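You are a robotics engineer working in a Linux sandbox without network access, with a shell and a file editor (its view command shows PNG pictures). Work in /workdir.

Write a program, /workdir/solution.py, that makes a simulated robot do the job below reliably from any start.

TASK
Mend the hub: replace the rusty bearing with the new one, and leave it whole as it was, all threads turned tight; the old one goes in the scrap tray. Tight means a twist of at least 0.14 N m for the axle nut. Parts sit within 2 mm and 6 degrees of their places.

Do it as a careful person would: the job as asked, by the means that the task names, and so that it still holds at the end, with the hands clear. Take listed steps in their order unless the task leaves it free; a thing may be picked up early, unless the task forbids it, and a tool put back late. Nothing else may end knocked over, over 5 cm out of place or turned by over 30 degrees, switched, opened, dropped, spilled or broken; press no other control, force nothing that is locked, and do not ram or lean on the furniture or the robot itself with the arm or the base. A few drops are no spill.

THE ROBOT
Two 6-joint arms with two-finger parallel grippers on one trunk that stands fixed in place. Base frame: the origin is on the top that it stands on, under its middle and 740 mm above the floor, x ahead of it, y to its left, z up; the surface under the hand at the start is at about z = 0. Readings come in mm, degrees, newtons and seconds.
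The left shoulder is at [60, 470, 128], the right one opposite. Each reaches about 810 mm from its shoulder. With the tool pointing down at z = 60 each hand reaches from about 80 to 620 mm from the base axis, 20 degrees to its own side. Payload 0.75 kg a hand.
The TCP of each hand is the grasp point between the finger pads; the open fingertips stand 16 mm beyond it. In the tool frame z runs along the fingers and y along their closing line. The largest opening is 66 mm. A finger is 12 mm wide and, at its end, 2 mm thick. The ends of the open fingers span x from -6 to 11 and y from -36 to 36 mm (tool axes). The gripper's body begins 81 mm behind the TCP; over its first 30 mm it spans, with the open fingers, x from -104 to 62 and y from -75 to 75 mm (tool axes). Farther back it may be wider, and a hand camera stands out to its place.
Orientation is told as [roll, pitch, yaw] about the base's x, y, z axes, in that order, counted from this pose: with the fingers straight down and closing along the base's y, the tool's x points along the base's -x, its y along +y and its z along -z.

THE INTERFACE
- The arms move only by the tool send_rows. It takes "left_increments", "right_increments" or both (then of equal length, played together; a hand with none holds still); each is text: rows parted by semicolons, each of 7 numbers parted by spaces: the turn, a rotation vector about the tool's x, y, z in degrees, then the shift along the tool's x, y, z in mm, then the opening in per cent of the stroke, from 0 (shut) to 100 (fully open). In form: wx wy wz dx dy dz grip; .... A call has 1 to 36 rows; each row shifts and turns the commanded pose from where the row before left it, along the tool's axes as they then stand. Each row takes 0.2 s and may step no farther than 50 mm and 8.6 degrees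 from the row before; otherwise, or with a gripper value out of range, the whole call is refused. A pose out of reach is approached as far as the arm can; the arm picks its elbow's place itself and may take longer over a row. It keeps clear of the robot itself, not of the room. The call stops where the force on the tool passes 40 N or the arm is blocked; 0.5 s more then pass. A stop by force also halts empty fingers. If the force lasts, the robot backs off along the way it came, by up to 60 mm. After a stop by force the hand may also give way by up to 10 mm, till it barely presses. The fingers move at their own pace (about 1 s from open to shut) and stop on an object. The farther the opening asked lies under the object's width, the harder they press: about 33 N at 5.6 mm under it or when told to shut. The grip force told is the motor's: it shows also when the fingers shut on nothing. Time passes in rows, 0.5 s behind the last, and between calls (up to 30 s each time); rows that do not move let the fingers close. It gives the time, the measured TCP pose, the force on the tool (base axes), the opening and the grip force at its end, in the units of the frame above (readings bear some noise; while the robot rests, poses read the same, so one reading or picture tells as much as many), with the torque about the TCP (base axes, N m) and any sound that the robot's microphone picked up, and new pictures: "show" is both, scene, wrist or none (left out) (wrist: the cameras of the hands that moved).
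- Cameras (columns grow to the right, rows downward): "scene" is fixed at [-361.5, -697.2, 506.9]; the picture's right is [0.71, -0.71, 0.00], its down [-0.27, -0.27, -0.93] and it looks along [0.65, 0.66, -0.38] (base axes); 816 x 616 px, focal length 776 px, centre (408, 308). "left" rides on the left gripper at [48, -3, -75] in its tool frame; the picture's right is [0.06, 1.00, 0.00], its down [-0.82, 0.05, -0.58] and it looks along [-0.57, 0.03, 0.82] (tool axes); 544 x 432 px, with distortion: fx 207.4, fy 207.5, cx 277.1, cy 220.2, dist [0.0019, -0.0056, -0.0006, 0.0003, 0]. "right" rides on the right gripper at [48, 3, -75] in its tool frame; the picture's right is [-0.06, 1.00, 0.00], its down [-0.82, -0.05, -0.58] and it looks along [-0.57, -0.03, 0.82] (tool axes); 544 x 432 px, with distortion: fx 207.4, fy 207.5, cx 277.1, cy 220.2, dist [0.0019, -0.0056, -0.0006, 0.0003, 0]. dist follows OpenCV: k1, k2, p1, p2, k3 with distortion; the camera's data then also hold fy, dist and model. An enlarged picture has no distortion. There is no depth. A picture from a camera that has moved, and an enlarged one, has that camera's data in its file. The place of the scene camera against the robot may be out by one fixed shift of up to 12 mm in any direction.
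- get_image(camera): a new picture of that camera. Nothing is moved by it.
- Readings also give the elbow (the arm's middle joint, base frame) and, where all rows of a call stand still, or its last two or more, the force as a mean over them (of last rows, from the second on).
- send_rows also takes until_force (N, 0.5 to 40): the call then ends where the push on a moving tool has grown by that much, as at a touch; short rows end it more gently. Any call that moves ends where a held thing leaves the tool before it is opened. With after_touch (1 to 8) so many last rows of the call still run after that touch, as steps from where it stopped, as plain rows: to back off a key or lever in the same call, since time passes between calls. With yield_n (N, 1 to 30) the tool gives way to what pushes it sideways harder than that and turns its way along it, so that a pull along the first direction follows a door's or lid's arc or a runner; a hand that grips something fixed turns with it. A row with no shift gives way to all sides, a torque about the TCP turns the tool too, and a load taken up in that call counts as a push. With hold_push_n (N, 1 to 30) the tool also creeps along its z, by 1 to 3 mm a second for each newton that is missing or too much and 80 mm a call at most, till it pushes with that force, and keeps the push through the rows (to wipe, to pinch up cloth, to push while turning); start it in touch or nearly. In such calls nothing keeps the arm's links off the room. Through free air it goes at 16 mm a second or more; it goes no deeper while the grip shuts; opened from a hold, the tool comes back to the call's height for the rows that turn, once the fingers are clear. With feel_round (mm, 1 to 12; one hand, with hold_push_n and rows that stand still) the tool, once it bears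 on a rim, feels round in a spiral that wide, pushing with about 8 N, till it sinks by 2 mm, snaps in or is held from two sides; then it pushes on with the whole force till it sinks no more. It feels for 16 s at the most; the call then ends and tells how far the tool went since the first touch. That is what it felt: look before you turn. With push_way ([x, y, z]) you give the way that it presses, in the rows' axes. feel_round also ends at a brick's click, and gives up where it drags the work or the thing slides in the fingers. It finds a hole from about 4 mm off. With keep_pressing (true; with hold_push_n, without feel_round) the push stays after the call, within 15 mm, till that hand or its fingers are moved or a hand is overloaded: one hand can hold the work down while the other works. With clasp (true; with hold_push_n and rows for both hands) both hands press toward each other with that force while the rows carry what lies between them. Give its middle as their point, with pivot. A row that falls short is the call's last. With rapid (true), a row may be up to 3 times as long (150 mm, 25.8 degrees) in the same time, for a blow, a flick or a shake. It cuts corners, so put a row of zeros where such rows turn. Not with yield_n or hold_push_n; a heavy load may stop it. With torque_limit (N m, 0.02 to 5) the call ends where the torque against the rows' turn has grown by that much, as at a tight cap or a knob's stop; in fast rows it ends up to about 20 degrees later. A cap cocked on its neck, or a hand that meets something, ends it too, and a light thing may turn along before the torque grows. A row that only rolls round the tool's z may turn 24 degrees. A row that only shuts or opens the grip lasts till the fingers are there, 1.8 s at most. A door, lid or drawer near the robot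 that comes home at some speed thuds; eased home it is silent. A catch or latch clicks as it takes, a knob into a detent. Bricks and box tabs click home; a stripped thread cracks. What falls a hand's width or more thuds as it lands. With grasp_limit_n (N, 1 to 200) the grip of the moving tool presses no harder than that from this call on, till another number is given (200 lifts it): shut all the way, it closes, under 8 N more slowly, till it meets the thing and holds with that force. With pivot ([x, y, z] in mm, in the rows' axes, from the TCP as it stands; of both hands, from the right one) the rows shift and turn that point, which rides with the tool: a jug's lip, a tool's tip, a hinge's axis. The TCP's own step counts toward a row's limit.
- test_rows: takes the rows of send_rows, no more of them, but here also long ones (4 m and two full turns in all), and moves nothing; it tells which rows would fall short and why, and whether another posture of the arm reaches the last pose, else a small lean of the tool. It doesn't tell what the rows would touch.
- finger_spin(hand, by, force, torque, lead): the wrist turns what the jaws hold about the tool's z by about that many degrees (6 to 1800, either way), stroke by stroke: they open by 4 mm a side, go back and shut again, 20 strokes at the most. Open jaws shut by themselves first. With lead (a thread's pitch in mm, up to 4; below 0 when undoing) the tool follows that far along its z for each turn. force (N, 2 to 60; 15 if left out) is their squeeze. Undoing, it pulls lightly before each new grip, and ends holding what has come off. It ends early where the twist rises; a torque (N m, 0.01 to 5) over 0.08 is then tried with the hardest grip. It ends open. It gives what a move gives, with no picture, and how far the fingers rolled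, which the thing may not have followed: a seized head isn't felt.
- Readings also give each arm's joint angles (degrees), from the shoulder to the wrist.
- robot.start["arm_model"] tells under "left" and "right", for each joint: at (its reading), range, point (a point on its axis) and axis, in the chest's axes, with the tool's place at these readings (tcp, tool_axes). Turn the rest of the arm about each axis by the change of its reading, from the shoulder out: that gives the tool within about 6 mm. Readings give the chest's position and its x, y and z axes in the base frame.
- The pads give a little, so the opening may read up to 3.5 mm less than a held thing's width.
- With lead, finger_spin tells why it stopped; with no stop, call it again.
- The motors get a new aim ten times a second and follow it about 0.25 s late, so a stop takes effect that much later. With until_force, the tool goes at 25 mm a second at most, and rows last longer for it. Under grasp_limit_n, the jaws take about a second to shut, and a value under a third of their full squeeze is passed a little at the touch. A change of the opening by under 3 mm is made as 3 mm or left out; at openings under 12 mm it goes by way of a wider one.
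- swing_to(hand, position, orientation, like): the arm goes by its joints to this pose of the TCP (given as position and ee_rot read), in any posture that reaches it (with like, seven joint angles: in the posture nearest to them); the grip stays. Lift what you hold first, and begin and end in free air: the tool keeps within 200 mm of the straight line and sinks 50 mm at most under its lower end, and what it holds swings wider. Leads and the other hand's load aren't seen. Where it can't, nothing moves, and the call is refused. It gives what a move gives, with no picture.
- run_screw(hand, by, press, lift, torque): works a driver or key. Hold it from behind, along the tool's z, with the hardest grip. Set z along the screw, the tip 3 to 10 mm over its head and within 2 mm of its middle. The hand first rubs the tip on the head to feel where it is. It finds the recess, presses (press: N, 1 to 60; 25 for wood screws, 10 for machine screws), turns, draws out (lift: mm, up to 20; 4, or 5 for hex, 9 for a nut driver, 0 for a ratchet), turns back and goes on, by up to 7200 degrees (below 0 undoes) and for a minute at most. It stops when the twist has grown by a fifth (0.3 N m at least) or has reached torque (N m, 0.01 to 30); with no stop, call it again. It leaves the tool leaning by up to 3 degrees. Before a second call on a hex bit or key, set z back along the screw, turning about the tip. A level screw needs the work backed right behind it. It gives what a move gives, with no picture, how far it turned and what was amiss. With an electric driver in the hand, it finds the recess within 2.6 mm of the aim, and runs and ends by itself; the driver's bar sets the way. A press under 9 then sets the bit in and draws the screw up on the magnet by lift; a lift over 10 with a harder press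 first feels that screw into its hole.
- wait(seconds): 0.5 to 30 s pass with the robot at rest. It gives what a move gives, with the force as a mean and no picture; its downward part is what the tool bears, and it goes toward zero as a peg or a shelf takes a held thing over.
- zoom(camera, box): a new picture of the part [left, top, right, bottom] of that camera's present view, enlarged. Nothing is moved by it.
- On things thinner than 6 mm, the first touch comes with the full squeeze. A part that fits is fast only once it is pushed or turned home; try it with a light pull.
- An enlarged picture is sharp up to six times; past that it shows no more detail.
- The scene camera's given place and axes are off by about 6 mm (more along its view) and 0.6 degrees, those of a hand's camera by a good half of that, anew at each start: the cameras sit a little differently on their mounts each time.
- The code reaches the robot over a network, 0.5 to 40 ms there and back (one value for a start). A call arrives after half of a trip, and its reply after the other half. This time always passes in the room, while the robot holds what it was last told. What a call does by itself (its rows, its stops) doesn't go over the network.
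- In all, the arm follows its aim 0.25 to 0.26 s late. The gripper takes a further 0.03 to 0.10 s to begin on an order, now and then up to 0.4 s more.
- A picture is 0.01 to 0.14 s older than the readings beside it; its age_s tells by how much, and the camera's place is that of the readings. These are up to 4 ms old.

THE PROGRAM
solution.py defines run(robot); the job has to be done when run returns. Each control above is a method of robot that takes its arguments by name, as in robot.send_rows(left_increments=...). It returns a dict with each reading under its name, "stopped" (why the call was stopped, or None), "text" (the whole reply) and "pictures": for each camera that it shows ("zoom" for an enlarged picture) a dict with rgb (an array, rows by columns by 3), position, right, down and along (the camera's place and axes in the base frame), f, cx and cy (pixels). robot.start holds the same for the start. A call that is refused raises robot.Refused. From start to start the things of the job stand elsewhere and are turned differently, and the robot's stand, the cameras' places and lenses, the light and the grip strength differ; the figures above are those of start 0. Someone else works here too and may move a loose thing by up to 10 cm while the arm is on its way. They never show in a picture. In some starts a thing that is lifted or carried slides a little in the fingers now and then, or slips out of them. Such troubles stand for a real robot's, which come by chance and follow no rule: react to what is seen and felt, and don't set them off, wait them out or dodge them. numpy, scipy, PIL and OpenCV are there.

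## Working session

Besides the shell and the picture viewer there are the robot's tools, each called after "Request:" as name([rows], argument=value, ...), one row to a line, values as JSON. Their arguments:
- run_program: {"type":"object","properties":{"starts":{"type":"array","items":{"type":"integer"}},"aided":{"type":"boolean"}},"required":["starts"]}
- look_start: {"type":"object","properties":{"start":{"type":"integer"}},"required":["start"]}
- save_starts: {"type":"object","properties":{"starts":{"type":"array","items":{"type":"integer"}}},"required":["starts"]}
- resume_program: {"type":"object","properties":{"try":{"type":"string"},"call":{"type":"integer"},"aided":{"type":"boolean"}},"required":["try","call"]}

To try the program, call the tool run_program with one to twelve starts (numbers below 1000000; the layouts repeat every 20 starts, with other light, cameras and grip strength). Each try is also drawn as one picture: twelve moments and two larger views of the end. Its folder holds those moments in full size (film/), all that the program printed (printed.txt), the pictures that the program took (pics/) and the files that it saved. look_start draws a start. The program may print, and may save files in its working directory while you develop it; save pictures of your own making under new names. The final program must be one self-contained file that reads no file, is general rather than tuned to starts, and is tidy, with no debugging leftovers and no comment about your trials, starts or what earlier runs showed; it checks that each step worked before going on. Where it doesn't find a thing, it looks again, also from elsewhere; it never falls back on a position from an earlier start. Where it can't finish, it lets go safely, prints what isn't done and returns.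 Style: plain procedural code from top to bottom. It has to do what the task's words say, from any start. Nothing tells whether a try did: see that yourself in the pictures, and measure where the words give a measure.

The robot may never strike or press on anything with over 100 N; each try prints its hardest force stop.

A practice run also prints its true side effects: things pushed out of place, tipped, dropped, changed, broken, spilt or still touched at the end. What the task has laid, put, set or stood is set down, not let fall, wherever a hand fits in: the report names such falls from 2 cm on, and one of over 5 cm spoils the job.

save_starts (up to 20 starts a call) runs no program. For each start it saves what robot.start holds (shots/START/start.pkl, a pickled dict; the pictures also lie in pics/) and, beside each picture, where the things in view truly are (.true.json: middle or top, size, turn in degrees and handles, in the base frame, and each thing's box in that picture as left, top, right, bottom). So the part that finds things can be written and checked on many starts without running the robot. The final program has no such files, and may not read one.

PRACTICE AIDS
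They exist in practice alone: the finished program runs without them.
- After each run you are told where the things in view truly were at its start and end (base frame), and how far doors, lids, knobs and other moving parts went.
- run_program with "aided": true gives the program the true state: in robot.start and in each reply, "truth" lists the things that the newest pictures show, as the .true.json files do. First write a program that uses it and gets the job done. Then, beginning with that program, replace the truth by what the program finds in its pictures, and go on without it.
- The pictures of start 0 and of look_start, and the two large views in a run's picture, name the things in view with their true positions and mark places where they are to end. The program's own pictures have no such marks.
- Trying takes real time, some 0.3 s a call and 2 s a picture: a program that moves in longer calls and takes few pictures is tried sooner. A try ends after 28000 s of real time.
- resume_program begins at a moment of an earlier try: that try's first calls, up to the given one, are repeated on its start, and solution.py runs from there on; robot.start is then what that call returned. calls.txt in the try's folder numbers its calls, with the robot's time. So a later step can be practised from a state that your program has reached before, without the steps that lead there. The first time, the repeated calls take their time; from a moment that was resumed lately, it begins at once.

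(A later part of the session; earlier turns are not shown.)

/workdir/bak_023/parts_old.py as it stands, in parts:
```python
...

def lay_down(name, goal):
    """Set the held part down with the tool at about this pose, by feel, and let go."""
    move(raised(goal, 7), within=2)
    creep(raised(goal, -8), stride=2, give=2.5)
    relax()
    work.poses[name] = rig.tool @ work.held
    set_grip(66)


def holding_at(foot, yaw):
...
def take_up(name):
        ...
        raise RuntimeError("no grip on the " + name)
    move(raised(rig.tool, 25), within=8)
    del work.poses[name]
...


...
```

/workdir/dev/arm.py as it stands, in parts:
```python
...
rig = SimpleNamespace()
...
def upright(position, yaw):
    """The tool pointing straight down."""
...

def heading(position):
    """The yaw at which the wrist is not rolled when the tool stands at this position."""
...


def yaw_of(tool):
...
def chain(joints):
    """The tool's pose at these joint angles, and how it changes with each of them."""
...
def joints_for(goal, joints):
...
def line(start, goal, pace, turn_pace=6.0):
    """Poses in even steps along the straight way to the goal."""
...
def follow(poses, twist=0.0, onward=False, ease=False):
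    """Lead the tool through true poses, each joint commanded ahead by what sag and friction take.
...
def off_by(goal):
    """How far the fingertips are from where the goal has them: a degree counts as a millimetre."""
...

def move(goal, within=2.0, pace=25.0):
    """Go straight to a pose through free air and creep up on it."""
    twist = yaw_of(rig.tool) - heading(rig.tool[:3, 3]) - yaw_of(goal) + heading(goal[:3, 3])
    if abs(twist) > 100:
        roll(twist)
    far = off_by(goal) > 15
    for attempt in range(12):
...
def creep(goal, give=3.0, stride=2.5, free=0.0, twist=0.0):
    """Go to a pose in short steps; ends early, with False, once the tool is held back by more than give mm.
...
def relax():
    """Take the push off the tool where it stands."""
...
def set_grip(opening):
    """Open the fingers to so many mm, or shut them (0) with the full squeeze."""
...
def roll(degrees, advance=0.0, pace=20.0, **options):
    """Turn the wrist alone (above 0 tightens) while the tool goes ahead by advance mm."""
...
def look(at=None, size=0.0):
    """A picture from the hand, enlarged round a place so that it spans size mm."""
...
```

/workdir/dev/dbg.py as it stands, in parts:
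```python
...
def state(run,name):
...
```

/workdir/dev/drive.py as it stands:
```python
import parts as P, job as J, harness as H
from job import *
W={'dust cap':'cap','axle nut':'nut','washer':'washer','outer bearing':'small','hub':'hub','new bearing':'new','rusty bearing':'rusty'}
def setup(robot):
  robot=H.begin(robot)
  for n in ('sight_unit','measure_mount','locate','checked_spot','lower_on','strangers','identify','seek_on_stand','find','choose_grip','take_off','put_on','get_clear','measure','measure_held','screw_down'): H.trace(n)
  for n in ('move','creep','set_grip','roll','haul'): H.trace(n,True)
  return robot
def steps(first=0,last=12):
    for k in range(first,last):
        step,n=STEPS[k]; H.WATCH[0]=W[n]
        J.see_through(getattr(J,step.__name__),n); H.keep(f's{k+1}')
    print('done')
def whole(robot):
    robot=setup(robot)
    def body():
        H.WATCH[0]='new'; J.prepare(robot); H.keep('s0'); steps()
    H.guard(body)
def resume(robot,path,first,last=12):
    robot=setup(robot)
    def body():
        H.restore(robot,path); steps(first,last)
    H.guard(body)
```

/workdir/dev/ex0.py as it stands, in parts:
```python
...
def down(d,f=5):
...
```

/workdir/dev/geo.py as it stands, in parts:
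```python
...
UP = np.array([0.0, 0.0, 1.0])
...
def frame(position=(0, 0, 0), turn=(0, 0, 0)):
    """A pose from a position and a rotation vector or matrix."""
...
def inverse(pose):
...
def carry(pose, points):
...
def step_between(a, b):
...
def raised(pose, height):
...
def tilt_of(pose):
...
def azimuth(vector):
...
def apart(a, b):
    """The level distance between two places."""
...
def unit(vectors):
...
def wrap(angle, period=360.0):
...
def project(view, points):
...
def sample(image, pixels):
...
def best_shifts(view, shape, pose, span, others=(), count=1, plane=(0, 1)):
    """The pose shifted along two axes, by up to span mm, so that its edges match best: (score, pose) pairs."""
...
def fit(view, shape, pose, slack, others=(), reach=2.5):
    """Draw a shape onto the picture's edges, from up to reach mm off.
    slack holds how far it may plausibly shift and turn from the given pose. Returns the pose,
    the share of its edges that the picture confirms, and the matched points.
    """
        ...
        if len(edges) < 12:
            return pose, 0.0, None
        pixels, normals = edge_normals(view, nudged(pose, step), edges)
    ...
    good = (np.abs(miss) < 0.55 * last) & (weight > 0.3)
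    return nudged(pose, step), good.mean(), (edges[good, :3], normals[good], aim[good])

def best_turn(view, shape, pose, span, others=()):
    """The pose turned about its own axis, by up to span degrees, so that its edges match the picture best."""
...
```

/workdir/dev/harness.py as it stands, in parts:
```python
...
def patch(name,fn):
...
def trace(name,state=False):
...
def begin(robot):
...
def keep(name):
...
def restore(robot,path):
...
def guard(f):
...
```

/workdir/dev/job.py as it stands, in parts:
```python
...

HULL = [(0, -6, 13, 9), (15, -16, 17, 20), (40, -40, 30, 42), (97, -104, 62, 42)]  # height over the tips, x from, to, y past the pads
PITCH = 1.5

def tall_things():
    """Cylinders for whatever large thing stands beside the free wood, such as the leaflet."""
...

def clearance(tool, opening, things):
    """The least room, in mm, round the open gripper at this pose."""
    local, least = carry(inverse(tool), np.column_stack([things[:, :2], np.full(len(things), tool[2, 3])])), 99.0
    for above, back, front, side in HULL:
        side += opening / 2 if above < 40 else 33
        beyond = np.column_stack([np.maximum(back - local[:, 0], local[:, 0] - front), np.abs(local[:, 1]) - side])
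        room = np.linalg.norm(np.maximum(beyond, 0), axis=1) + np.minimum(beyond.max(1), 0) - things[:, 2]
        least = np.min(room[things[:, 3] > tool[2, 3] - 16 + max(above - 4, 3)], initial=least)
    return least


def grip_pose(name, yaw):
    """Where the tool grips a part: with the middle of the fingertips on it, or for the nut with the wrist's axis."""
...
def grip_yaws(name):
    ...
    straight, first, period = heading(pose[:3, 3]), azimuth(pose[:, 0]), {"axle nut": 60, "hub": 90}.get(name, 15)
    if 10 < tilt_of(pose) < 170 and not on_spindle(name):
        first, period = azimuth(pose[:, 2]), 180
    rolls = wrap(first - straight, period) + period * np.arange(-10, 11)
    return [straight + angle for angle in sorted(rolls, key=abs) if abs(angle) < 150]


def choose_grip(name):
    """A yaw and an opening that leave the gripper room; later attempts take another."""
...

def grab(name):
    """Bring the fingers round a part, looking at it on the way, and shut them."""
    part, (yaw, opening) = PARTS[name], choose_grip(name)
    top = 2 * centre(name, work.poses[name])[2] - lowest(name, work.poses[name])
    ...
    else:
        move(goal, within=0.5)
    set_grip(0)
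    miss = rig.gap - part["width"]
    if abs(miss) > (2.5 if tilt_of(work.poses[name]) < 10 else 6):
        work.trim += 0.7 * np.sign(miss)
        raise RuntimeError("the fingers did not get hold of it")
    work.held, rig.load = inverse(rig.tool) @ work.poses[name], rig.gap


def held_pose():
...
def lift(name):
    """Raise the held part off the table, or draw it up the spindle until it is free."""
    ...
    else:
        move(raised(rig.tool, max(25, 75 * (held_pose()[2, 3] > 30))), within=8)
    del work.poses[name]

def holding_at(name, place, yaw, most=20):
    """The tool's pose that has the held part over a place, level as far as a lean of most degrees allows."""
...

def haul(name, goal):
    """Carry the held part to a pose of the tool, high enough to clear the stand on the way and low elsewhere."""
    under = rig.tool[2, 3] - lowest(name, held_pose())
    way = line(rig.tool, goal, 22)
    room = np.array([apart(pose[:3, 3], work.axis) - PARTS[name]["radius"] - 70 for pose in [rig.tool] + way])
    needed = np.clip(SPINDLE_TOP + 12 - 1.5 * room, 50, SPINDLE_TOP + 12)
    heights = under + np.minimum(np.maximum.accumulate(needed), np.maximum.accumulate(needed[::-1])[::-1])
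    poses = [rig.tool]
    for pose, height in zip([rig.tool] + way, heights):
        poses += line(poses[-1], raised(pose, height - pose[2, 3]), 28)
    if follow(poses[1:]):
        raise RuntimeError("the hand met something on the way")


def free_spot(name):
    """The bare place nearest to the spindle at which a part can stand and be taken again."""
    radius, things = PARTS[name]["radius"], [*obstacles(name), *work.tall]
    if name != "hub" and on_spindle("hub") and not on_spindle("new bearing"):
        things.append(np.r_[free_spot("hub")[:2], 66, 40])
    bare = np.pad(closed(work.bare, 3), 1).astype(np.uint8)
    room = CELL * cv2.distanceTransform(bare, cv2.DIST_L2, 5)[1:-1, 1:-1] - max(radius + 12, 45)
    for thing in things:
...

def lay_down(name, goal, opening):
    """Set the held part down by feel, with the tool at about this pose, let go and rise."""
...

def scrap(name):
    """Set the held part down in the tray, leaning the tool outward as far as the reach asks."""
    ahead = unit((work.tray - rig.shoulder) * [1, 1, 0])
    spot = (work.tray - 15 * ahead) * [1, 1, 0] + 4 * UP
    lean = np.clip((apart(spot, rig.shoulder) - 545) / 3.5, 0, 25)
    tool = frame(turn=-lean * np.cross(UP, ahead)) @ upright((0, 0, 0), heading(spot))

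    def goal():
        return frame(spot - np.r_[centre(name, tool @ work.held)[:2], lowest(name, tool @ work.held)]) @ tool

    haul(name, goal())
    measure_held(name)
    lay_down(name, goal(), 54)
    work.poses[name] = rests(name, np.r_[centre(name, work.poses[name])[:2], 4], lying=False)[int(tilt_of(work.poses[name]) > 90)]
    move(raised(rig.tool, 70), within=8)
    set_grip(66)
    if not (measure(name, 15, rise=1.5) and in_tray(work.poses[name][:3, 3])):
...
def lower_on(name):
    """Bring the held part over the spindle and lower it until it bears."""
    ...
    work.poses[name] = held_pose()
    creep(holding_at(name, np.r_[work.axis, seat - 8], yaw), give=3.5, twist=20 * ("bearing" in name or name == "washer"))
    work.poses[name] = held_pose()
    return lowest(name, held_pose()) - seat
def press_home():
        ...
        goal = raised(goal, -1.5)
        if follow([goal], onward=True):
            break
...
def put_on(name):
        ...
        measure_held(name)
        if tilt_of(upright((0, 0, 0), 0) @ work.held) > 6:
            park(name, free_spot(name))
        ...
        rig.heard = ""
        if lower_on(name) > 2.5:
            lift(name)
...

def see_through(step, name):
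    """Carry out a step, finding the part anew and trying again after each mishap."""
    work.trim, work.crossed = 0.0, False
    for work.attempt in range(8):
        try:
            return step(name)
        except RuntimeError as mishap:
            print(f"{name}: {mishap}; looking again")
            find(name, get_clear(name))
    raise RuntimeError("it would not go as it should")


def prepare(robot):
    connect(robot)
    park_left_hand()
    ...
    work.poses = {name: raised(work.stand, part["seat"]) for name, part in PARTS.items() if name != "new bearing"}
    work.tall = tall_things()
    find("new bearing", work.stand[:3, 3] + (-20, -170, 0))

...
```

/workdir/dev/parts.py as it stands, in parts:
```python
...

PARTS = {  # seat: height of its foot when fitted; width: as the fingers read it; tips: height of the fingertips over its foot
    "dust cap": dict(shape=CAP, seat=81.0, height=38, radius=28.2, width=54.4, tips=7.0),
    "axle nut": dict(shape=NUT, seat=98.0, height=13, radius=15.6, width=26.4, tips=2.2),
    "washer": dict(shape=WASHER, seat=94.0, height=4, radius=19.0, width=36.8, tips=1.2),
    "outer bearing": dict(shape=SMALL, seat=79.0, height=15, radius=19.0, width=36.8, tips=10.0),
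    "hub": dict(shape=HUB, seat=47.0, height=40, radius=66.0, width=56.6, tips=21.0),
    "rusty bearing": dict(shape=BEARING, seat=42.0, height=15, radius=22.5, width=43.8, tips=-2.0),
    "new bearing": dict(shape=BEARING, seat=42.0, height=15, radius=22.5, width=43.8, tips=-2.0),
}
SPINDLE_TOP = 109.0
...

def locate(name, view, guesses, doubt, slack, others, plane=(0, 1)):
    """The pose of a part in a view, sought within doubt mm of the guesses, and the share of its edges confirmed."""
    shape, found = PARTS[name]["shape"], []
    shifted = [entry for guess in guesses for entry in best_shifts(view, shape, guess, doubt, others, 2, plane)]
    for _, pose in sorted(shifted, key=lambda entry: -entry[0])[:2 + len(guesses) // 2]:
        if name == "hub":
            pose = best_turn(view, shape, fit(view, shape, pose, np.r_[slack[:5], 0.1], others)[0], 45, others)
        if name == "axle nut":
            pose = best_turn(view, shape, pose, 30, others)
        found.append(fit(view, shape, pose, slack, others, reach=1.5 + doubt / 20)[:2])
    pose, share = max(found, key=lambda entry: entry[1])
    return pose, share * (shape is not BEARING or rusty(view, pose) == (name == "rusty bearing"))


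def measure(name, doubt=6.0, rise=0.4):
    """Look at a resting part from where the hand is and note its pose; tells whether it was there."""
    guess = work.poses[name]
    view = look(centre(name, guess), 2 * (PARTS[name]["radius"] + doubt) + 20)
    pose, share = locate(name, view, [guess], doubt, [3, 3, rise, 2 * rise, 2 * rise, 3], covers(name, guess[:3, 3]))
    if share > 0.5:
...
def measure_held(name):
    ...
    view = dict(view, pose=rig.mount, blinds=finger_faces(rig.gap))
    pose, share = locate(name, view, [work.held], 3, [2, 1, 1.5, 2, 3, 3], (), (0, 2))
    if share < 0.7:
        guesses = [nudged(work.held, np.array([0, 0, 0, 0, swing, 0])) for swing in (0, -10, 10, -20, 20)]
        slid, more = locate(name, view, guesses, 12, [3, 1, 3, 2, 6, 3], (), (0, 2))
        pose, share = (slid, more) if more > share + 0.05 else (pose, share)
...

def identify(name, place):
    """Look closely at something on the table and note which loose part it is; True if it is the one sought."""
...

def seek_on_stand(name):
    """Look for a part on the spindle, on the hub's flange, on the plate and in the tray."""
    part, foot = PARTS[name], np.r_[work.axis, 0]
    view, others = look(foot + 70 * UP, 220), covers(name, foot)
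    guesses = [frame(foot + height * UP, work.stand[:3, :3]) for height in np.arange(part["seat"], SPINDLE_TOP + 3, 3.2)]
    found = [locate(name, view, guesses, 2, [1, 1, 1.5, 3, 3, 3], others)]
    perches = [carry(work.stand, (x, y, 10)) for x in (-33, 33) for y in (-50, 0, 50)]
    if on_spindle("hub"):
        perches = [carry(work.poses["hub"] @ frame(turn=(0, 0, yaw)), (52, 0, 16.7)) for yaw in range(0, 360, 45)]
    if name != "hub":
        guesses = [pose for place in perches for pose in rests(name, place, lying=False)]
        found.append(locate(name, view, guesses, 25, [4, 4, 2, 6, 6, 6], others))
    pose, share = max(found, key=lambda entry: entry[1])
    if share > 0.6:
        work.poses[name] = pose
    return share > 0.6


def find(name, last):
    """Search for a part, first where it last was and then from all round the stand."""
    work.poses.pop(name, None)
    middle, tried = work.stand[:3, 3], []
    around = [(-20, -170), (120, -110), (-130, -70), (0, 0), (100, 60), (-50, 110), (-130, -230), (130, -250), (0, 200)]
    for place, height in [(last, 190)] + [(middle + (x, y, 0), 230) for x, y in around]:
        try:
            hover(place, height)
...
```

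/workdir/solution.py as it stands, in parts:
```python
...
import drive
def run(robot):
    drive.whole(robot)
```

View /workdir/dev/a.png

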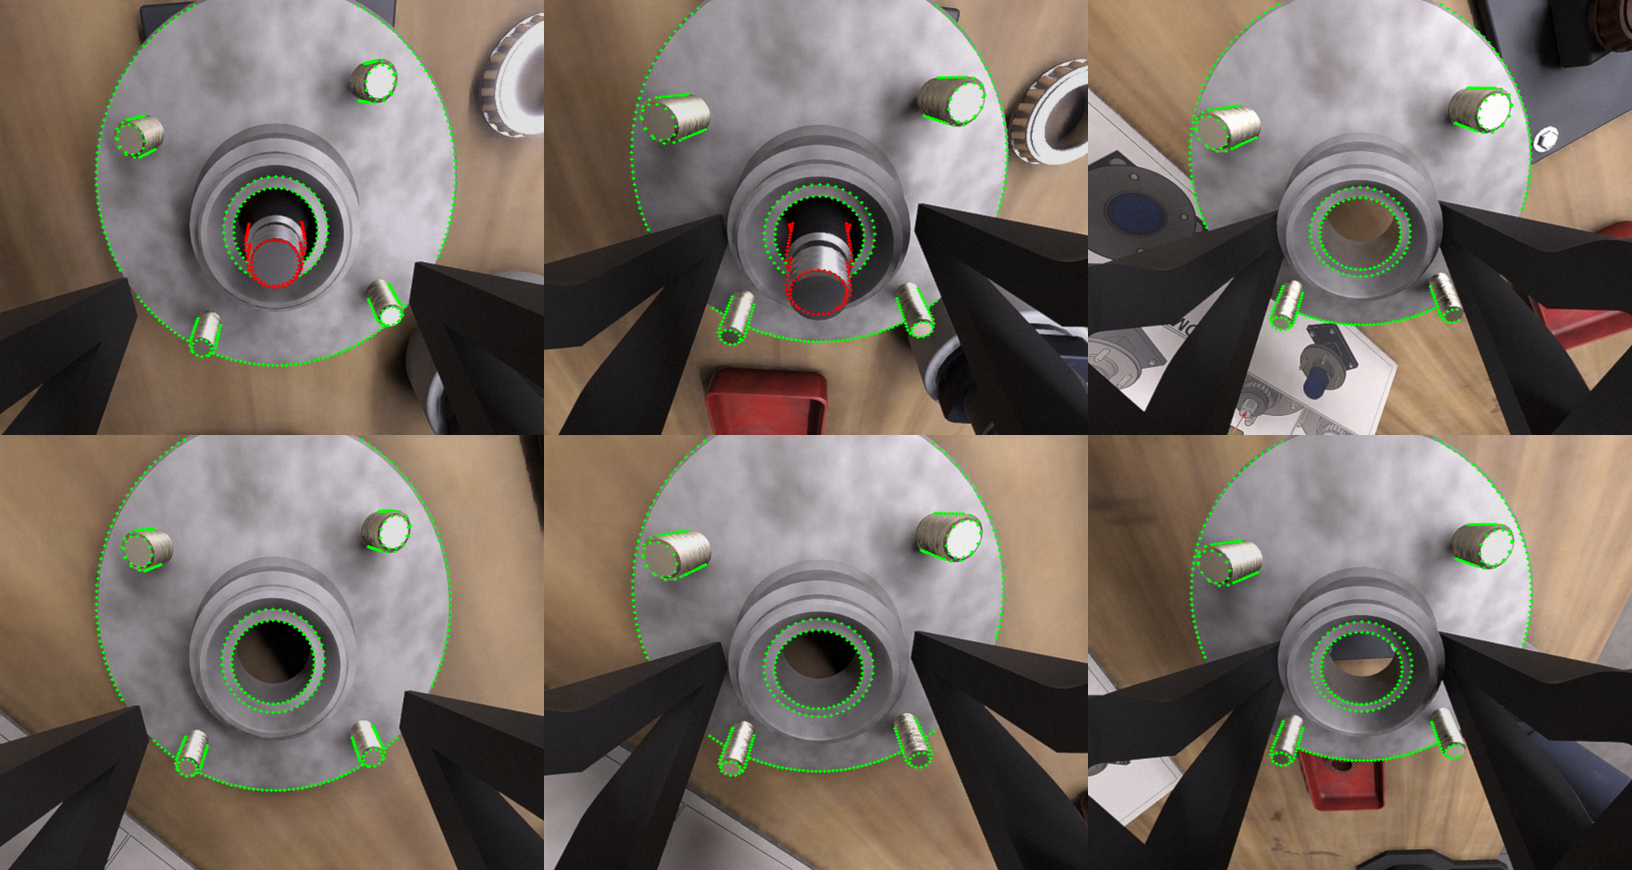

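```bash
cd /workdir/dev; cat > edit.py <<'EOF'
def sub(path, old, new):
    s=open(path).read()
    assert s.count(old)==1, (path, s.count(old), old[:70])
    open(path,'w').write(s.replace(old,new))
def func(path, name, new):
    """replace a whole top-level function"""
    import re
    s=open(path).read()
    m=re.search(r'^def '+name+r'\(.*?(?=\n\n\n|\Z)', s, re.S|re.M)
    assert m, (path,name)
    open(path,'w').write(s[:m.start()]+new.strip('\n')+('\n' if m.end()==len(s) else '')+s[m.end():])
EOF
python - <<'EOF'
from edit import *
# ---- arm
sub('arm.py','''def move(goal, within=2.0, pace=25.0):
    """Go straight to a pose through free air and creep up on it."""
    twist = yaw_of(rig.tool) - heading(rig.tool[:3, 3]) - yaw_of(goal) + heading(goal[:3, 3])
    if abs(twist) > 100:
        roll(twist)
    far''','''def in_reach(goal):
    """Whether the arm can take this pose with its joints away from their limits and the wrist bent."""
    joints = joints_for(goal, np.array([heading(goal[:3, 3]), 0, 60, 0, 80, heading(goal[:3, 3]) - yaw_of(goal)]))
    free = (joints > rig.limits[0] + 8) & (joints < rig.limits[1] - 8)
    return np.abs(step_between(chain(joints)[0], goal)).max() < 1 and free.all() and joints[4] > 20


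def unwind(goal):
    """Roll the wrist to the goal's yaw beforehand where the short way round could pass its limit."""
    angle = yaw_of(rig.tool) - heading(rig.tool[:3, 3]) - yaw_of(goal) + heading(goal[:3, 3])
    if abs(angle) > 100:
        roll(angle)


def move(goal, within=2.0, pace=25.0):
    """Go straight to a pose through free air and creep up on it."""
    unwind(goal)
    far''')
sub('arm.py','''def heading(position):''','''def leaning(tool, angle):
    """The tool swung about the line between its fingertips; above 0 the camera's side goes down."""
    return tool @ frame((0, 0, 14), (0, -angle, 0)) @ frame((0, 0, -14))


def heading(position):''')
# ---- parts
sub('parts.py','''PARTS = {  # seat: height of its foot when fitted; width: as the fingers read it; tips: height of the fingertips over its foot
    "dust cap": dict(shape=CAP, seat=81.0, height=38, radius=28.2, width=54.4, tips=7.0),
    "axle nut": dict(shape=NUT, seat=98.0, height=13, radius=15.6, width=26.4, tips=2.2),
    "washer": dict(shape=WASHER, seat=94.0, height=4, radius=19.0, width=36.8, tips=1.2),
    "outer bearing": dict(shape=SMALL, seat=79.0, height=15, radius=19.0, width=36.8, tips=10.0),
    "hub": dict(shape=HUB, seat=47.0, height=40, radius=66.0, width=56.6, tips=21.0),
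    "rusty bearing": dict(shape=BEARING, seat=42.0, height=15, radius=22.5, width=43.8, tips=-2.0),
    "new bearing": dict(shape=BEARING, seat=42.0, height=15, radius=22.5, width=43.8, tips=-2.0),
}''','''# seat: height of the foot when fitted; width: as the fingers read it; tips: height of the fingertips over
# the foot; toppled: the tilts at which the part can come to rest after a fall, other than upright.
PARTS = {
    "dust cap": dict(shape=CAP, seat=81, height=38, radius=28.2, width=54.4, tips=7, toppled=(92, 180)),
    "axle nut": dict(shape=NUT, seat=98, height=13, radius=15.6, width=26.4, tips=2.2, toppled=(90,)),
    "washer": dict(shape=WASHER, seat=94, height=4, radius=19, width=36.8, tips=1.2, toppled=()),
    "outer bearing": dict(shape=SMALL, seat=79, height=15, radius=19, width=36.8, tips=10, toppled=(75, 180)),
    "hub": dict(shape=HUB, seat=47, height=40, radius=66, width=56.6, tips=21, toppled=()),
    "rusty bearing": dict(shape=BEARING, seat=42, height=15, radius=22.5, width=43.8, tips=-2, toppled=(101, 180)),
    "new bearing": dict(shape=BEARING, seat=42, height=15, radius=22.5, width=43.8, tips=-2, toppled=(101, 180)),
}''')
func('parts.py','rusty','''
def redness(view, pose):
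    rgb = sample(view["rgb"], project(view, carry(pose, BEARING["faces"].mean(1)))[None])[0] + 4.0
    return np.median(np.log(rgb[:, 0] / rgb[:, 1]))
''')
func('parts.py','locate','''
def locate(name, view, guesses, doubt, slack, others, plane=(0, 1)):
    """A part sought in a view within doubt mm of the guesses.

    Returns its pose, the share of its edges that are confirmed, and a merit that grows with their number.
    """
    shape, found = PARTS[name]["shape"], []
    shifted = [entry for guess in guesses for entry in best_shifts(view, shape, guess, doubt, others, 2, plane)]
    for _, pose in sorted(shifted, key=lambda entry: -entry[0])[:2 + len(guesses) // 2]:
        if name == "hub":
            pose = best_turn(view, shape, fit(view, shape, pose, np.r_[slack[:5], 0.1], others)[0], 45, others)
        if name == "axle nut":
            pose = best_turn(view, shape, pose, 30, others)
        pose, share, count = fit(view, shape, pose, slack, others, reach=1.5 + doubt / 20)
        found.append((pose, share, (share - 0.45) * np.sqrt(count)))
    return max(found, key=lambda entry: entry[2])
''')
sub('geo.py','''    the share of its edges that the picture confirms, and the matched points.''','''    the share of its edge points that the picture confirms, and how many points the view shows.''')
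sub('geo.py','''            return pose, 0.0, None''','''            return pose, 0.0, 12''')
sub('geo.py','''good.mean(), (edges[good, :3], normals[good], aim[good])''','''good.mean(), len(good)''')
sub('parts.py','''    pose, share = locate(name, view, [guess], doubt, [3, 3, rise, 2 * rise, 2 * rise, 3], covers(name, guess[:3, 3]))''',
'''    slack = [3, 3, rise, 2 * rise, 2 * rise, 3]
    pose, share, _ = locate(name, view, [guess], doubt, slack, covers(name, guess[:3, 3]))''')
sub('parts.py','''    pose, share = locate(name, view, [work.held], 3''','''    pose, share, _ = locate(name, view, [work.held], 3''')
sub('parts.py','''        slid, more = locate(''','''        slid, more, _ = locate(''')
func('parts.py','rests','''
def standing(name, place, turn):
    """The pose in which a part that is turned so rests on a level place."""
    return frame(place - np.r_[centre(name, turn)[:2], lowest(name, turn)]) @ turn


def rests(name, place):
    """The poses in which a part can rest on a level place: upright, upside down, then on its side."""
    tilts = sorted(PARTS[name]["toppled"], reverse=True)
    turns = [(0, 0)] + [(yaw, tilt) for tilt in tilts for yaw in range(0, {180: 1, 90: 180}.get(tilt, 360), 30)]
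    return [standing(name, place, frame(turn=(0, 0, yaw)) @ frame(turn=(tilt, 0, 0))) for yaw, tilt in turns]
''')
func('parts.py','identify','''
def identify(name, place, doubt=25):
    """Look closely at something on the table and note which loose part it is; True if it is the one sought."""
    hover(place, CLEAR)
    view, found = look(place + 10 * UP, 2 * (PARTS[name]["radius"] + doubt) + 40), []
    loose = [other for other, pose in work.poses.items() if not (on_spindle(other) or in_tray(pose[:3, 3]))]
    for other in [name] + loose:
        guesses = rests(other, place)[:None if other == name else 1]
        found.append((other, *locate(other, view, guesses, doubt, [4, 4, 2, 6, 6, 6], covers(other, place))))
    other, pose, share, _ = max(found, key=lambda entry: entry[3])
    if share > 0.55 and PARTS[other]["shape"] is BEARING:
        if work.steel is None:
            work.steel = redness(view, pose)
        if name == "rusty bearing":
            other = name if in_tray(place) or redness(view, pose) > work.steel + 0.09 else "new bearing"
    if share > 0.55:
        work.poses[other] = pose
    return name in work.poses
''')
func('parts.py','seek_on_stand','''
def seek_on_stand(name):
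    """Look for a part on the spindle, on the hub's flange and on the plate."""
    foot = np.r_[work.axis, 0]
    view, others = look(foot + 70 * UP, 220), covers(name, foot)
    heights = np.arange(PARTS[name]["seat"], SPINDLE_TOP + 3, 3.2)
    guesses = [frame(foot + height * UP, work.stand[:3, :3]) for height in heights]
    found = [locate(name, view, guesses, 2, [1, 1, 1.5, 3, 3, 3], others)]
    perches = [carry(work.stand, (x, y, 10)) for x in (-33, 33) for y in (-50, 0, 50)]
    if on_spindle("hub"):
        perches = [carry(work.poses["hub"] @ frame(turn=(0, 0, yaw)), (52, 0, 16.7)) for yaw in range(0, 360, 45)]
    if name != "hub":
        guesses = [pose for place in perches for pose in rests(name, place) if abs(pose[2, 2]) > 0.9]
        found.append(locate(name, view, guesses, 25, [4, 4, 2, 6, 6, 6], others))
    pose, share, _ = max(found, key=lambda entry: entry[2])
    if share > 0.6:
        work.poses[name] = pose
    return share > 0.6
''')
sub('parts.py','''    middle, tried = work.stand[:3, 3], []
''','''    middle, tried = work.stand[:3, 3], []
    if name == "rusty bearing" and apart(last, work.tray) < 140 and identify(name, work.tray * [1, 1, 0] + 4 * UP, 50):
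        return
''')
# ---- job
sub('job.py','''HULL = [(0, -6, 13, 9), (15, -16, 17, 20), (40, -40, 30, 42), (97, -104, 62, 42)]  # height over the tips, x from, to, y past the pads
PITCH = 1.5''','''# Sections of the gripper and wrist: height over the fingertips, x from, x to, width beyond the pads.
HULL = [(0, -6, 13, 9), (15, -16, 17, 20), (40, -40, 30, 42), (97, -104, 62, 42), (130, -104, 62, 42),
        (180, -50, 50, 17), (240, -50, 50, 17)]
SWING = (-32, 50)  # how far the tool can lean either way before its body comes near the table
PITCH = 1.5''')
func('job.py','clearance','''
def clearance(tool, opening, things):
    """The least room, in mm, round the open gripper at this pose."""
    points = []
    for above, back, front, side in HULL:
        side += opening / 2 if above < 40 else 33
        points.append(np.mgrid[back:front:10j, -side:side:10j, 16 - above:17 - above].reshape(3, -1).T)
    points = carry(tool, np.vstack(points))[:, None]
    things = things[things[:, 3] > points[..., 2].min() + 3]
    return np.maximum(apart(points, things) - things[:, 2], points[..., 2] - things[:, 3]).min()
''')
sub('job.py','''    if 10 < tilt_of(pose) < 170 and not on_spindle(name):
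        first, period = azimuth(pose[:, 2]), 180
    rolls = wrap(first - straight, period) + period * np.arange(-10, 11)
    return [straight + angle for angle in sorted(rolls, key=abs) if abs(angle) < 150]''','''    if 10 < tilt_of(pose) < 170 and not on_spindle(name):
        first, period = azimuth(pose[:, 2]), 180
    rolls = wrap(first - straight, period) + period * np.arange(-10, 11)
    if 45 < tilt_of(pose) < 135 and name != "axle nut" and abs(wrap(first - straight)) < 160:
        rolls = [wrap(first - straight)]
    return [straight + angle for angle in sorted(rolls, key=abs) if abs(angle) < 160]''')
func('job.py','holding_at','''
def placing(name, place, tool):
    """The pose at which the tool, turned as it is here, has the held part resting on a place."""
    return standing(name, place, tool @ work.held) @ inverse(work.held)


def held_tilt():
    return tilt_of(upright((0, 0, 0), 0) @ work.held)


def holding_at(name, place, yaw):
    """The tool's pose that has the held part on a place, and level unless it is toppled."""
    tool = upright((0, 0, 0), yaw)
    lean = min(held_tilt(), 25) * (held_tilt() < 45)
    return placing(name, place, frame(turn=lean * unit(np.cross((tool @ work.held)[:3, 2], UP))) @ tool)
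''')
func('job.py','haul','''
def haul(name, goal):
    """Carry the held part to above a pose of the tool, no higher than the things on the way ask."""
    things, under = obstacles(name), rig.tool[2, 3] - lowest(name, held_pose())
    things = things[things[:, 3] < 130]
    margin = things[:, 2] + np.maximum(PARTS[name]["radius"] + 30, 75 * (things[:, 3] > 45))

    def needed(pose):
        return under + max(28, np.max(things[:, 3] + 13 - 1.5 * np.maximum(apart(pose[:3, 3], things) - margin, 0)))

    if needed(rig.tool) > rig.tool[2, 3] + 6:
        move(raised(rig.tool, needed(rig.tool) - rig.tool[2, 3]), within=8)
    unwind(goal)
    way, poses = line(rig.tool, goal, 22), [rig.tool]
    heights = np.array([needed(pose) for pose in [rig.tool] + way])
    heights = np.minimum(np.maximum.accumulate(heights), np.maximum.accumulate(heights[::-1])[::-1])
    for pose, height in zip(way, heights[1:]):
        poses += line(poses[-1], raised(pose, height - pose[2, 3]), 28)
    if follow(poses[1:]) or off_by(poses[-1]) > 25:
        raise RuntimeError("the hand met something on the way")
''')
func('job.py','free_spot','''
def bare_room():
    """For each cell of the table, how far the bare wood reaches round it."""
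    bare = np.pad(closed(work.bare, 3), 1).astype(np.uint8)
    return CELL * cv2.distanceTransform(bare, cv2.DIST_L2, 5)[1:-1, 1:-1]


def free_spot(name):
    """The bare place nearest to the spindle at which a part can stand and be taken again."""
    radius, things = PARTS[name]["radius"], [*obstacles(name), *work.tall]
    if name != "hub" and on_spindle("hub") and not on_spindle("new bearing"):
        things.append(np.r_[free_spot("hub")[:2], 66, 40])
    room = bare_room() - max(radius + 12, 45)
    for thing in things:
        needed = max(radius + (35 if thing[3] < 45 else 20), 55 if thing[3] < 45 else 75 if thing[3] < 97 else 125)
        room = np.minimum(room, apart(CELLS, thing) - thing[2] - needed)
    stretch = np.maximum(np.abs(apart(CELLS, rig.shoulder) - 330) - 110, 0)
    return CELLS.reshape(-1, 3)[np.argmin(apart(CELLS, work.axis) - 20 * np.minimum(room, 0) + 2 * stretch)]


def swinging_spot(name, leans):
    """A bare place and a yaw at which the gripper has the most room to take these leans."""
    things, found = np.vstack([obstacles(name), work.tall]), []
    places = CELLS[::7, ::7][bare_room()[::7, ::7] > 55]
    for spot in places[(apart(places[:, None], things) > things[:, 2] + 55).all(1)]:
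        for yaw in heading(spot) + np.arange(-120, 121, 30):
            tools = [leaning(upright(spot + 30 * UP, yaw), lean) for lean in leans]
            room = min(clearance(tool, 66, things) for tool in tools)
            found.append((min(room, 30) - abs(yaw - heading(spot)) / 40, spot, yaw, tools))
    for room, spot, yaw, tools in sorted(found, key=lambda entry: -entry[0]):
        if room > 3 and all(in_reach(tool) for tool in tools):
            return spot, yaw
    raise RuntimeError("there is no room to stand it up")
''')
func('job.py','lay_down','''
def lay_down(name, goal):
    """Set the held part down by feel, with the tool at about this pose."""
    move(raised(goal, 9), within=2)
    if creep(raised(goal, -14), stride=2, give=5 if name == "hub" else 2.5):
        raise RuntimeError("it did not touch down")
    relax()
    work.poses[name] = held_pose()
''')
func('job.py','park','''
def stand_up(name):
    """Swing a toppled part toward upright and let it settle; upside down, it is first gripped anew at a slant."""
    over = held_tilt() > 135
    lean = SWING[int(over or work.held[0, 2] < 0 or name == "axle nut")]
    spot, yaw = swinging_spot(name, (0, lean, SWING[0] * over))
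    haul(name, holding_at(name, spot, yaw))
    measure_held(name)
    if over:
        lay_down(name, holding_at(name, spot, yaw))
        set_grip(66)
        move(raised(leaning(grip_pose(name, yaw), SWING[0]), 5), within=1.5)
        take_hold(name)
        lift(name)
    goal = placing(name, spot, leaning(upright((0, 0, 0), yaw), lean))
    move(raised(goal, 25), within=6)
    lay_down(name, goal)
    set_grip(66)
    move(raised(rig.tool, 70), within=8)
    move(upright(np.r_[spot[:2], CLEAR], yaw), within=8)
    find(name, spot)


def park(name, spot):
    """Stand the held part on the table."""
    if held_tilt() > 45:
        return stand_up(name)
    haul(name, holding_at(name, spot, heading(spot)))
    measure_held(name)
    lay_down(name, holding_at(name, spot, heading(spot)))
    set_grip(66)
    pose = work.poses[name]
    place = np.r_[centre(name, pose)[:2], np.clip(lowest(name, pose), -1, 1)]
    work.poses[name] = frame(place, (0, 0, azimuth(pose[:, 0])))
    move(upright(rig.tool[:3, 3] + (PARTS[name]["height"] + 15) * UP, yaw_of(rig.tool)), within=4)
    if not measure(name, 10):
        raise RuntimeError("it does not stand where it was put")
''')
sub('job.py','''        move(goal, within=0.5)
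    set_grip(0)
    miss = rig.gap - part["width"]
    if abs(miss) > (2.5 if tilt_of(work.poses[name]) < 10 else 6):
        work.trim += 0.7 * np.sign(miss)
        raise RuntimeError("the fingers did not get hold of it")
    work.held, rig.load = inverse(rig.tool) @ work.poses[name], rig.gap
''','''        move(goal, within=0.5)
    take_hold(name)
''')
sub('job.py','''def grab(name):
    """Bring the fingers round a part, looking at it on the way, and shut them."""
    part, (yaw, opening) = PARTS[name], choose_grip(name)''','''def take_hold(name):
    """Shut the fingers and check by their opening that the part is between them."""
    set_grip(0)
    miss = rig.gap - PARTS[name]["width"]
    if abs(miss) > (2.5 if tilt_of(work.poses[name]) < 10 else 6):
        work.trim += 0.7 * np.sign(miss)
        raise RuntimeError("the fingers did not get hold of it")
    work.held, rig.load = inverse(rig.tool) @ work.poses[name], rig.gap


def grab(name):
    """Bring the fingers round a part, looking at it on the way, and shut them."""
    yaw, opening = choose_grip(name)''')
sub('job.py','''        move(raised(rig.tool, max(25, 75 * (held_pose()[2, 3] > 30))), within=8)''','''        move(raised(rig.tool, 25), within=8)''')
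func('job.py','scrap','''
def scrap(name):
    """Set the held part down in the tray, leaning the tool outward as far as the reach asks."""
    spot = (work.tray - 15 * unit(work.tray - rig.shoulder)) * [1, 1, 0] + 4 * UP
    tool = leaning(upright((0, 0, 0), heading(spot)), np.clip((apart(spot, rig.shoulder) - 545) / 3.5, 0, 25))
    haul(name, placing(name, spot, tool))
    measure_held(name)
    lay_down(name, placing(name, spot, tool))
    set_grip(54)
    pose = work.poses[name]
    work.poses[name] = rests(name, np.r_[centre(name, pose)[:2], 4])[int(tilt_of(pose) > 90)]
    move(raised(rig.tool, 70), within=8)
    set_grip(66)
    if not (measure(name, 15, rise=1.5) and in_tray(work.poses[name][:3, 3])):
        raise RuntimeError("it is not seen in the tray")
''')
sub('job.py','''    creep(holding_at(name, np.r_[work.axis, seat - 8], yaw), give=3.5, twist=20 * ("bearing" in name or name == "washer"))
''','''    rocking = {"axle nut": 0, "hub": 0, "dust cap": 6}.get(name, 20)
    creep(holding_at(name, np.r_[work.axis, seat - 14], yaw), give=6.5 if name == "hub" else 3.5, twist=rocking)
''')
sub('job.py','''        if follow([goal], onward=True):''','''        if follow([goal], twist=4, onward=True):''')
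sub('job.py','''        if tilt_of(upright((0, 0, 0), 0) @ work.held) > 6:''','''        if held_tilt() > 6:''')
sub('job.py','''        if lower_on(name) > 2.5:''','''        if lower_on(name) > 9:''')
sub('job.py','''    work.tall = tall_things()
''','''    work.tall, work.steel = tall_things(), None
''')
EOF
grep -n "fit(" *.py | grep -v "^v[0-9]\|parts_old\|^c[0-9]\|^t[0-9]\|^m1\|dbg" ; python -c "import job"; python - <<'EOF'
import sys; sys.path.insert(0,'/workdir/dev')
from dbg import *
from job import *
import time
for run in ('023_start101','023_start109','023_start102','023_start112'):
  for s in ('s1','s5','s8'):
    try: r,w=state(run,s)
    except Exception: continue
    for leans in ((0,50,0),(0,50,-32),(0,-32,0)):
        t=time.time()
        try: o=swinging_spot('outer bearing',leans); o=(o[0],round(o[1]-heading(o[0])),round(clearance(leaning(upright(o[0]+30*UP,o[1]),leans[1]),66,np.vstack([obstacles('outer bearing'),work.tall]))))
        except RuntimeError as e: o=e
        print(run,s,leans,work.axis,o,round(time.time()-t,1))
EOF
```

```text
arm.py:226:        found.append(fit(view, shape, pose, [4, 4, 4, 0.3, 0.3, 0.3], reach=4))
geo.py:211:def fit(view, shape, pose, slack, others=(), reach=2.5):
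parts.py:71:            pose = best_turn(view, shape, fit(view, shape, pose, np.r_[slack[:5], 0.1], others)[0], 45, others)
parts.py:74:        pose, share, count = fit(view, shape, pose, slack, others, reach=1.5 + doubt / 20)
survey.py:32:        pose = fit(view, CAPPED, pose, [8, 8, 8, 3, 3, 1], reach=2 + doubt / 5)[0]
survey.py:33:        found.append(fit(view, UNIT, best_turn(view, UNIT, pose, 15), [8, 8, 8, 3, 3, 4]))
023_start101 s1 (0, 50, 0) [116.99 -92.18] (array([ 288., -269.,    0.]), -30, 33) 3.2
023_start101 s1 (0, 50, -32) [116.99 -92.18] (array([ 288., -269.,    0.]), -30, 33) 3.5
023_start101 s1 (0, -32, 0) [116.99 -92.18] (array([ 183., -353.,    0.]), 0, 50) 3.1
023_start101 s5 (0, 50, 0) [116.63 -90.85] (array([ -27., -290.,    0.]), -120, 45) 1.1
023_start101 s5 (0, 50, -32) [116.63 -90.85] (array([ 330., -248.,    0.]), -30, 23) 1.1
023_start101 s5 (0, -32, 0) [116.63 -90.85] (array([ 183., -353.,    0.]), 0, 50) 1.0
023_start101 s8 (0, 50, 0) [116.63 -90.85] (array([288., -80.,   0.]), 30, 30) 1.9
023_start101 s8 (0, 50, -32) [116.63 -90.85] (array([ 309., -143.,    0.]), 30, 37) 2.0
023_start101 s8 (0, -32, 0) [116.63 -90.85] (array([ 183., -353.,    0.]), 0, 50) 1.9
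023_start109 s1 (0, 50, 0) [170.01 -96.56] (array([  -6., -185.,    0.]), 30, 31) 2.0
023_start109 s1 (0, 50, -32) [170.01 -96.56] (array([  15., -227.,    0.]), -120, 80) 2.0
023_start109 s1 (0, -32, 0) [170.01 -96.56] (array([  -6., -290.,    0.]), 0, 68) 2.0
023_start109 s5 (0, 50, 0) [170.56 -95.24] (array([351.,   4.,   0.]), 90, 30) 0.9
023_start109 s5 (0, 50, -32) [170.56 -95.24] (array([330.,   4.,   0.]), 90, 17) 1.2
023_start109 s5 (0, -32, 0) [170.56 -95.24] (array([ 183., -353.,    0.]), 0, 32) 1.0
023_start109 s8 (0, 50, 0) [170.56 -95.24] (array([  -6., -185.,    0.]), 30, 31) 1.7
023_start109 s8 (0, 50, -32) [170.56 -95.24] (array([  15., -227.,    0.]), -120, 81) 1.7
023_start109 s8 (0, -32, 0) [170.56 -95.24] (array([  -6., -290.,    0.]), 0, 68) 1.7
023_start102 s1 (0, 50, 0) [175.93 -99.05] (array([  -6., -185.,    0.]), -60, 48) 1.7
023_start102 s1 (0, 50, -32) [175.93 -99.05] (array([  15., -227.,    0.]), -120, 83) 1.8
023_start102 s1 (0, -32, 0) [175.93 -99.05] (array([  -6., -290.,    0.]), 0, 61) 1.7
023_start102 s5 (0, 50, 0) [176.17 -97.85] (array([309.,  25.,   0.]), 90, 33) 1.0
023_start102 s5 (0, 50, -32) [176.17 -97.85] (array([309.,   4.,   0.]), 90, 19) 1.0
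023_start102 s5 (0, -32, 0) [176.17 -97.85] (array([ 204., -395.,    0.]), 0, 29) 0.9
023_start112 s1 (0, 50, 0) [ 173.46 -195.29] (array([ 309., -311.,    0.]), 30, 33) 1.8
023_start112 s1 (0, 50, -32) [ 173.46 -195.29] (array([ 330., -353.,    0.]), 30, 32) 1.8
023_start112 s1 (0, -32, 0) [ 173.46 -195.29] (array([ 204., -395.,    0.]), 0, 36) 1.8
```

```bash
cd /workdir/dev; python - <<'EOF'
from edit import *
func('job.py','see_through','''
def see_through(step, name):
    """Carry out a step, finding the part anew and trying again after each mishap."""
    work.trim, work.crossed = 0.0, False
    for work.attempt in range(10):
        try:
            if work.attempt:
                find(name, get_clear(name))
            return step(name)
        except (RuntimeError, rig.robot.Refused) as mishap:
            print(f"{name}: {mishap}")
    get_clear(name)
    raise RuntimeError(f"the {name} would not go as it should")
''')
sub('job.py','''work.tall, work.steel = tall_things(), None''','''work.tall, work.steel, work.held = tall_things(), None, frame()''')
open('job.py','a').write('''

def run(robot):
    undone = list(STEPS)
    try:
        prepare(robot)
        while undone:
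            see_through(*undone[0])
            undone.pop(0)
        move(raised(rig.tool, 60), within=8)
        print("The hub is mended.")
    except (RuntimeError, robot.Refused) as trouble:
        steps = ", ".join(f"{step.__name__.replace('_', ' ')} the {name}" for step, name in undone)
        print(f"Stopped: {trouble}. Not done: {steps or 'drawing the hand further back'}.")
''')
open('drive.py','w').write('''import parts as P, job as J, harness as H
from job import *
W={'dust cap':'cap','axle nut':'nut','washer':'washer','outer bearing':'small','hub':'hub','new bearing':'new','rusty bearing':'rusty'}
def setup(robot):
  robot=H.begin(robot)
  for n in ('sight_unit','measure_mount','locate','checked_spot','lower_on','strangers','identify','seek_on_stand','find','choose_grip','get_clear','measure','measure_held','screw_down','stand_up','swinging_spot','redness','grab','lift','park','scrap','press_home'): H.trace(n)
  for n in ('move','creep','set_grip','roll','haul'): H.trace(n,True)
  def deco(f):
    def g(step,n):
        k=STEPS.index((step,n)); H.WATCH[0]=W[n]
        if k==0: H.keep('s0')
        f(step,n); H.keep(f's{k+1}')
    return g
  H.patch('see_through',deco)
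  def pr(*a):
    H.say('PRINT',*a,H.tr(H.WATCH[0])); print(f'[{H.N[0]}]',*a,H.tr(H.WATCH[0]))
  J.print=pr
  return robot
def steps(first=0,last=12):
    for k in range(first,last): J.see_through(*STEPS[k])
    print('done')
def whole(robot):
    robot=setup(robot); H.WATCH[0]='new'
    H.guard(lambda: J.run(robot))
def resume(robot,path,first,last=12):
    robot=setup(robot)
    def body():
        H.restore(robot,path); steps(first,last)
    H.guard(body)
''')
EOF
python -c "import drive"; cat ../solution.py
```

```text
import sys
sys.path.insert(0,'/workdir/dev')
import drive
def run(robot):
    drive.whole(robot)
```

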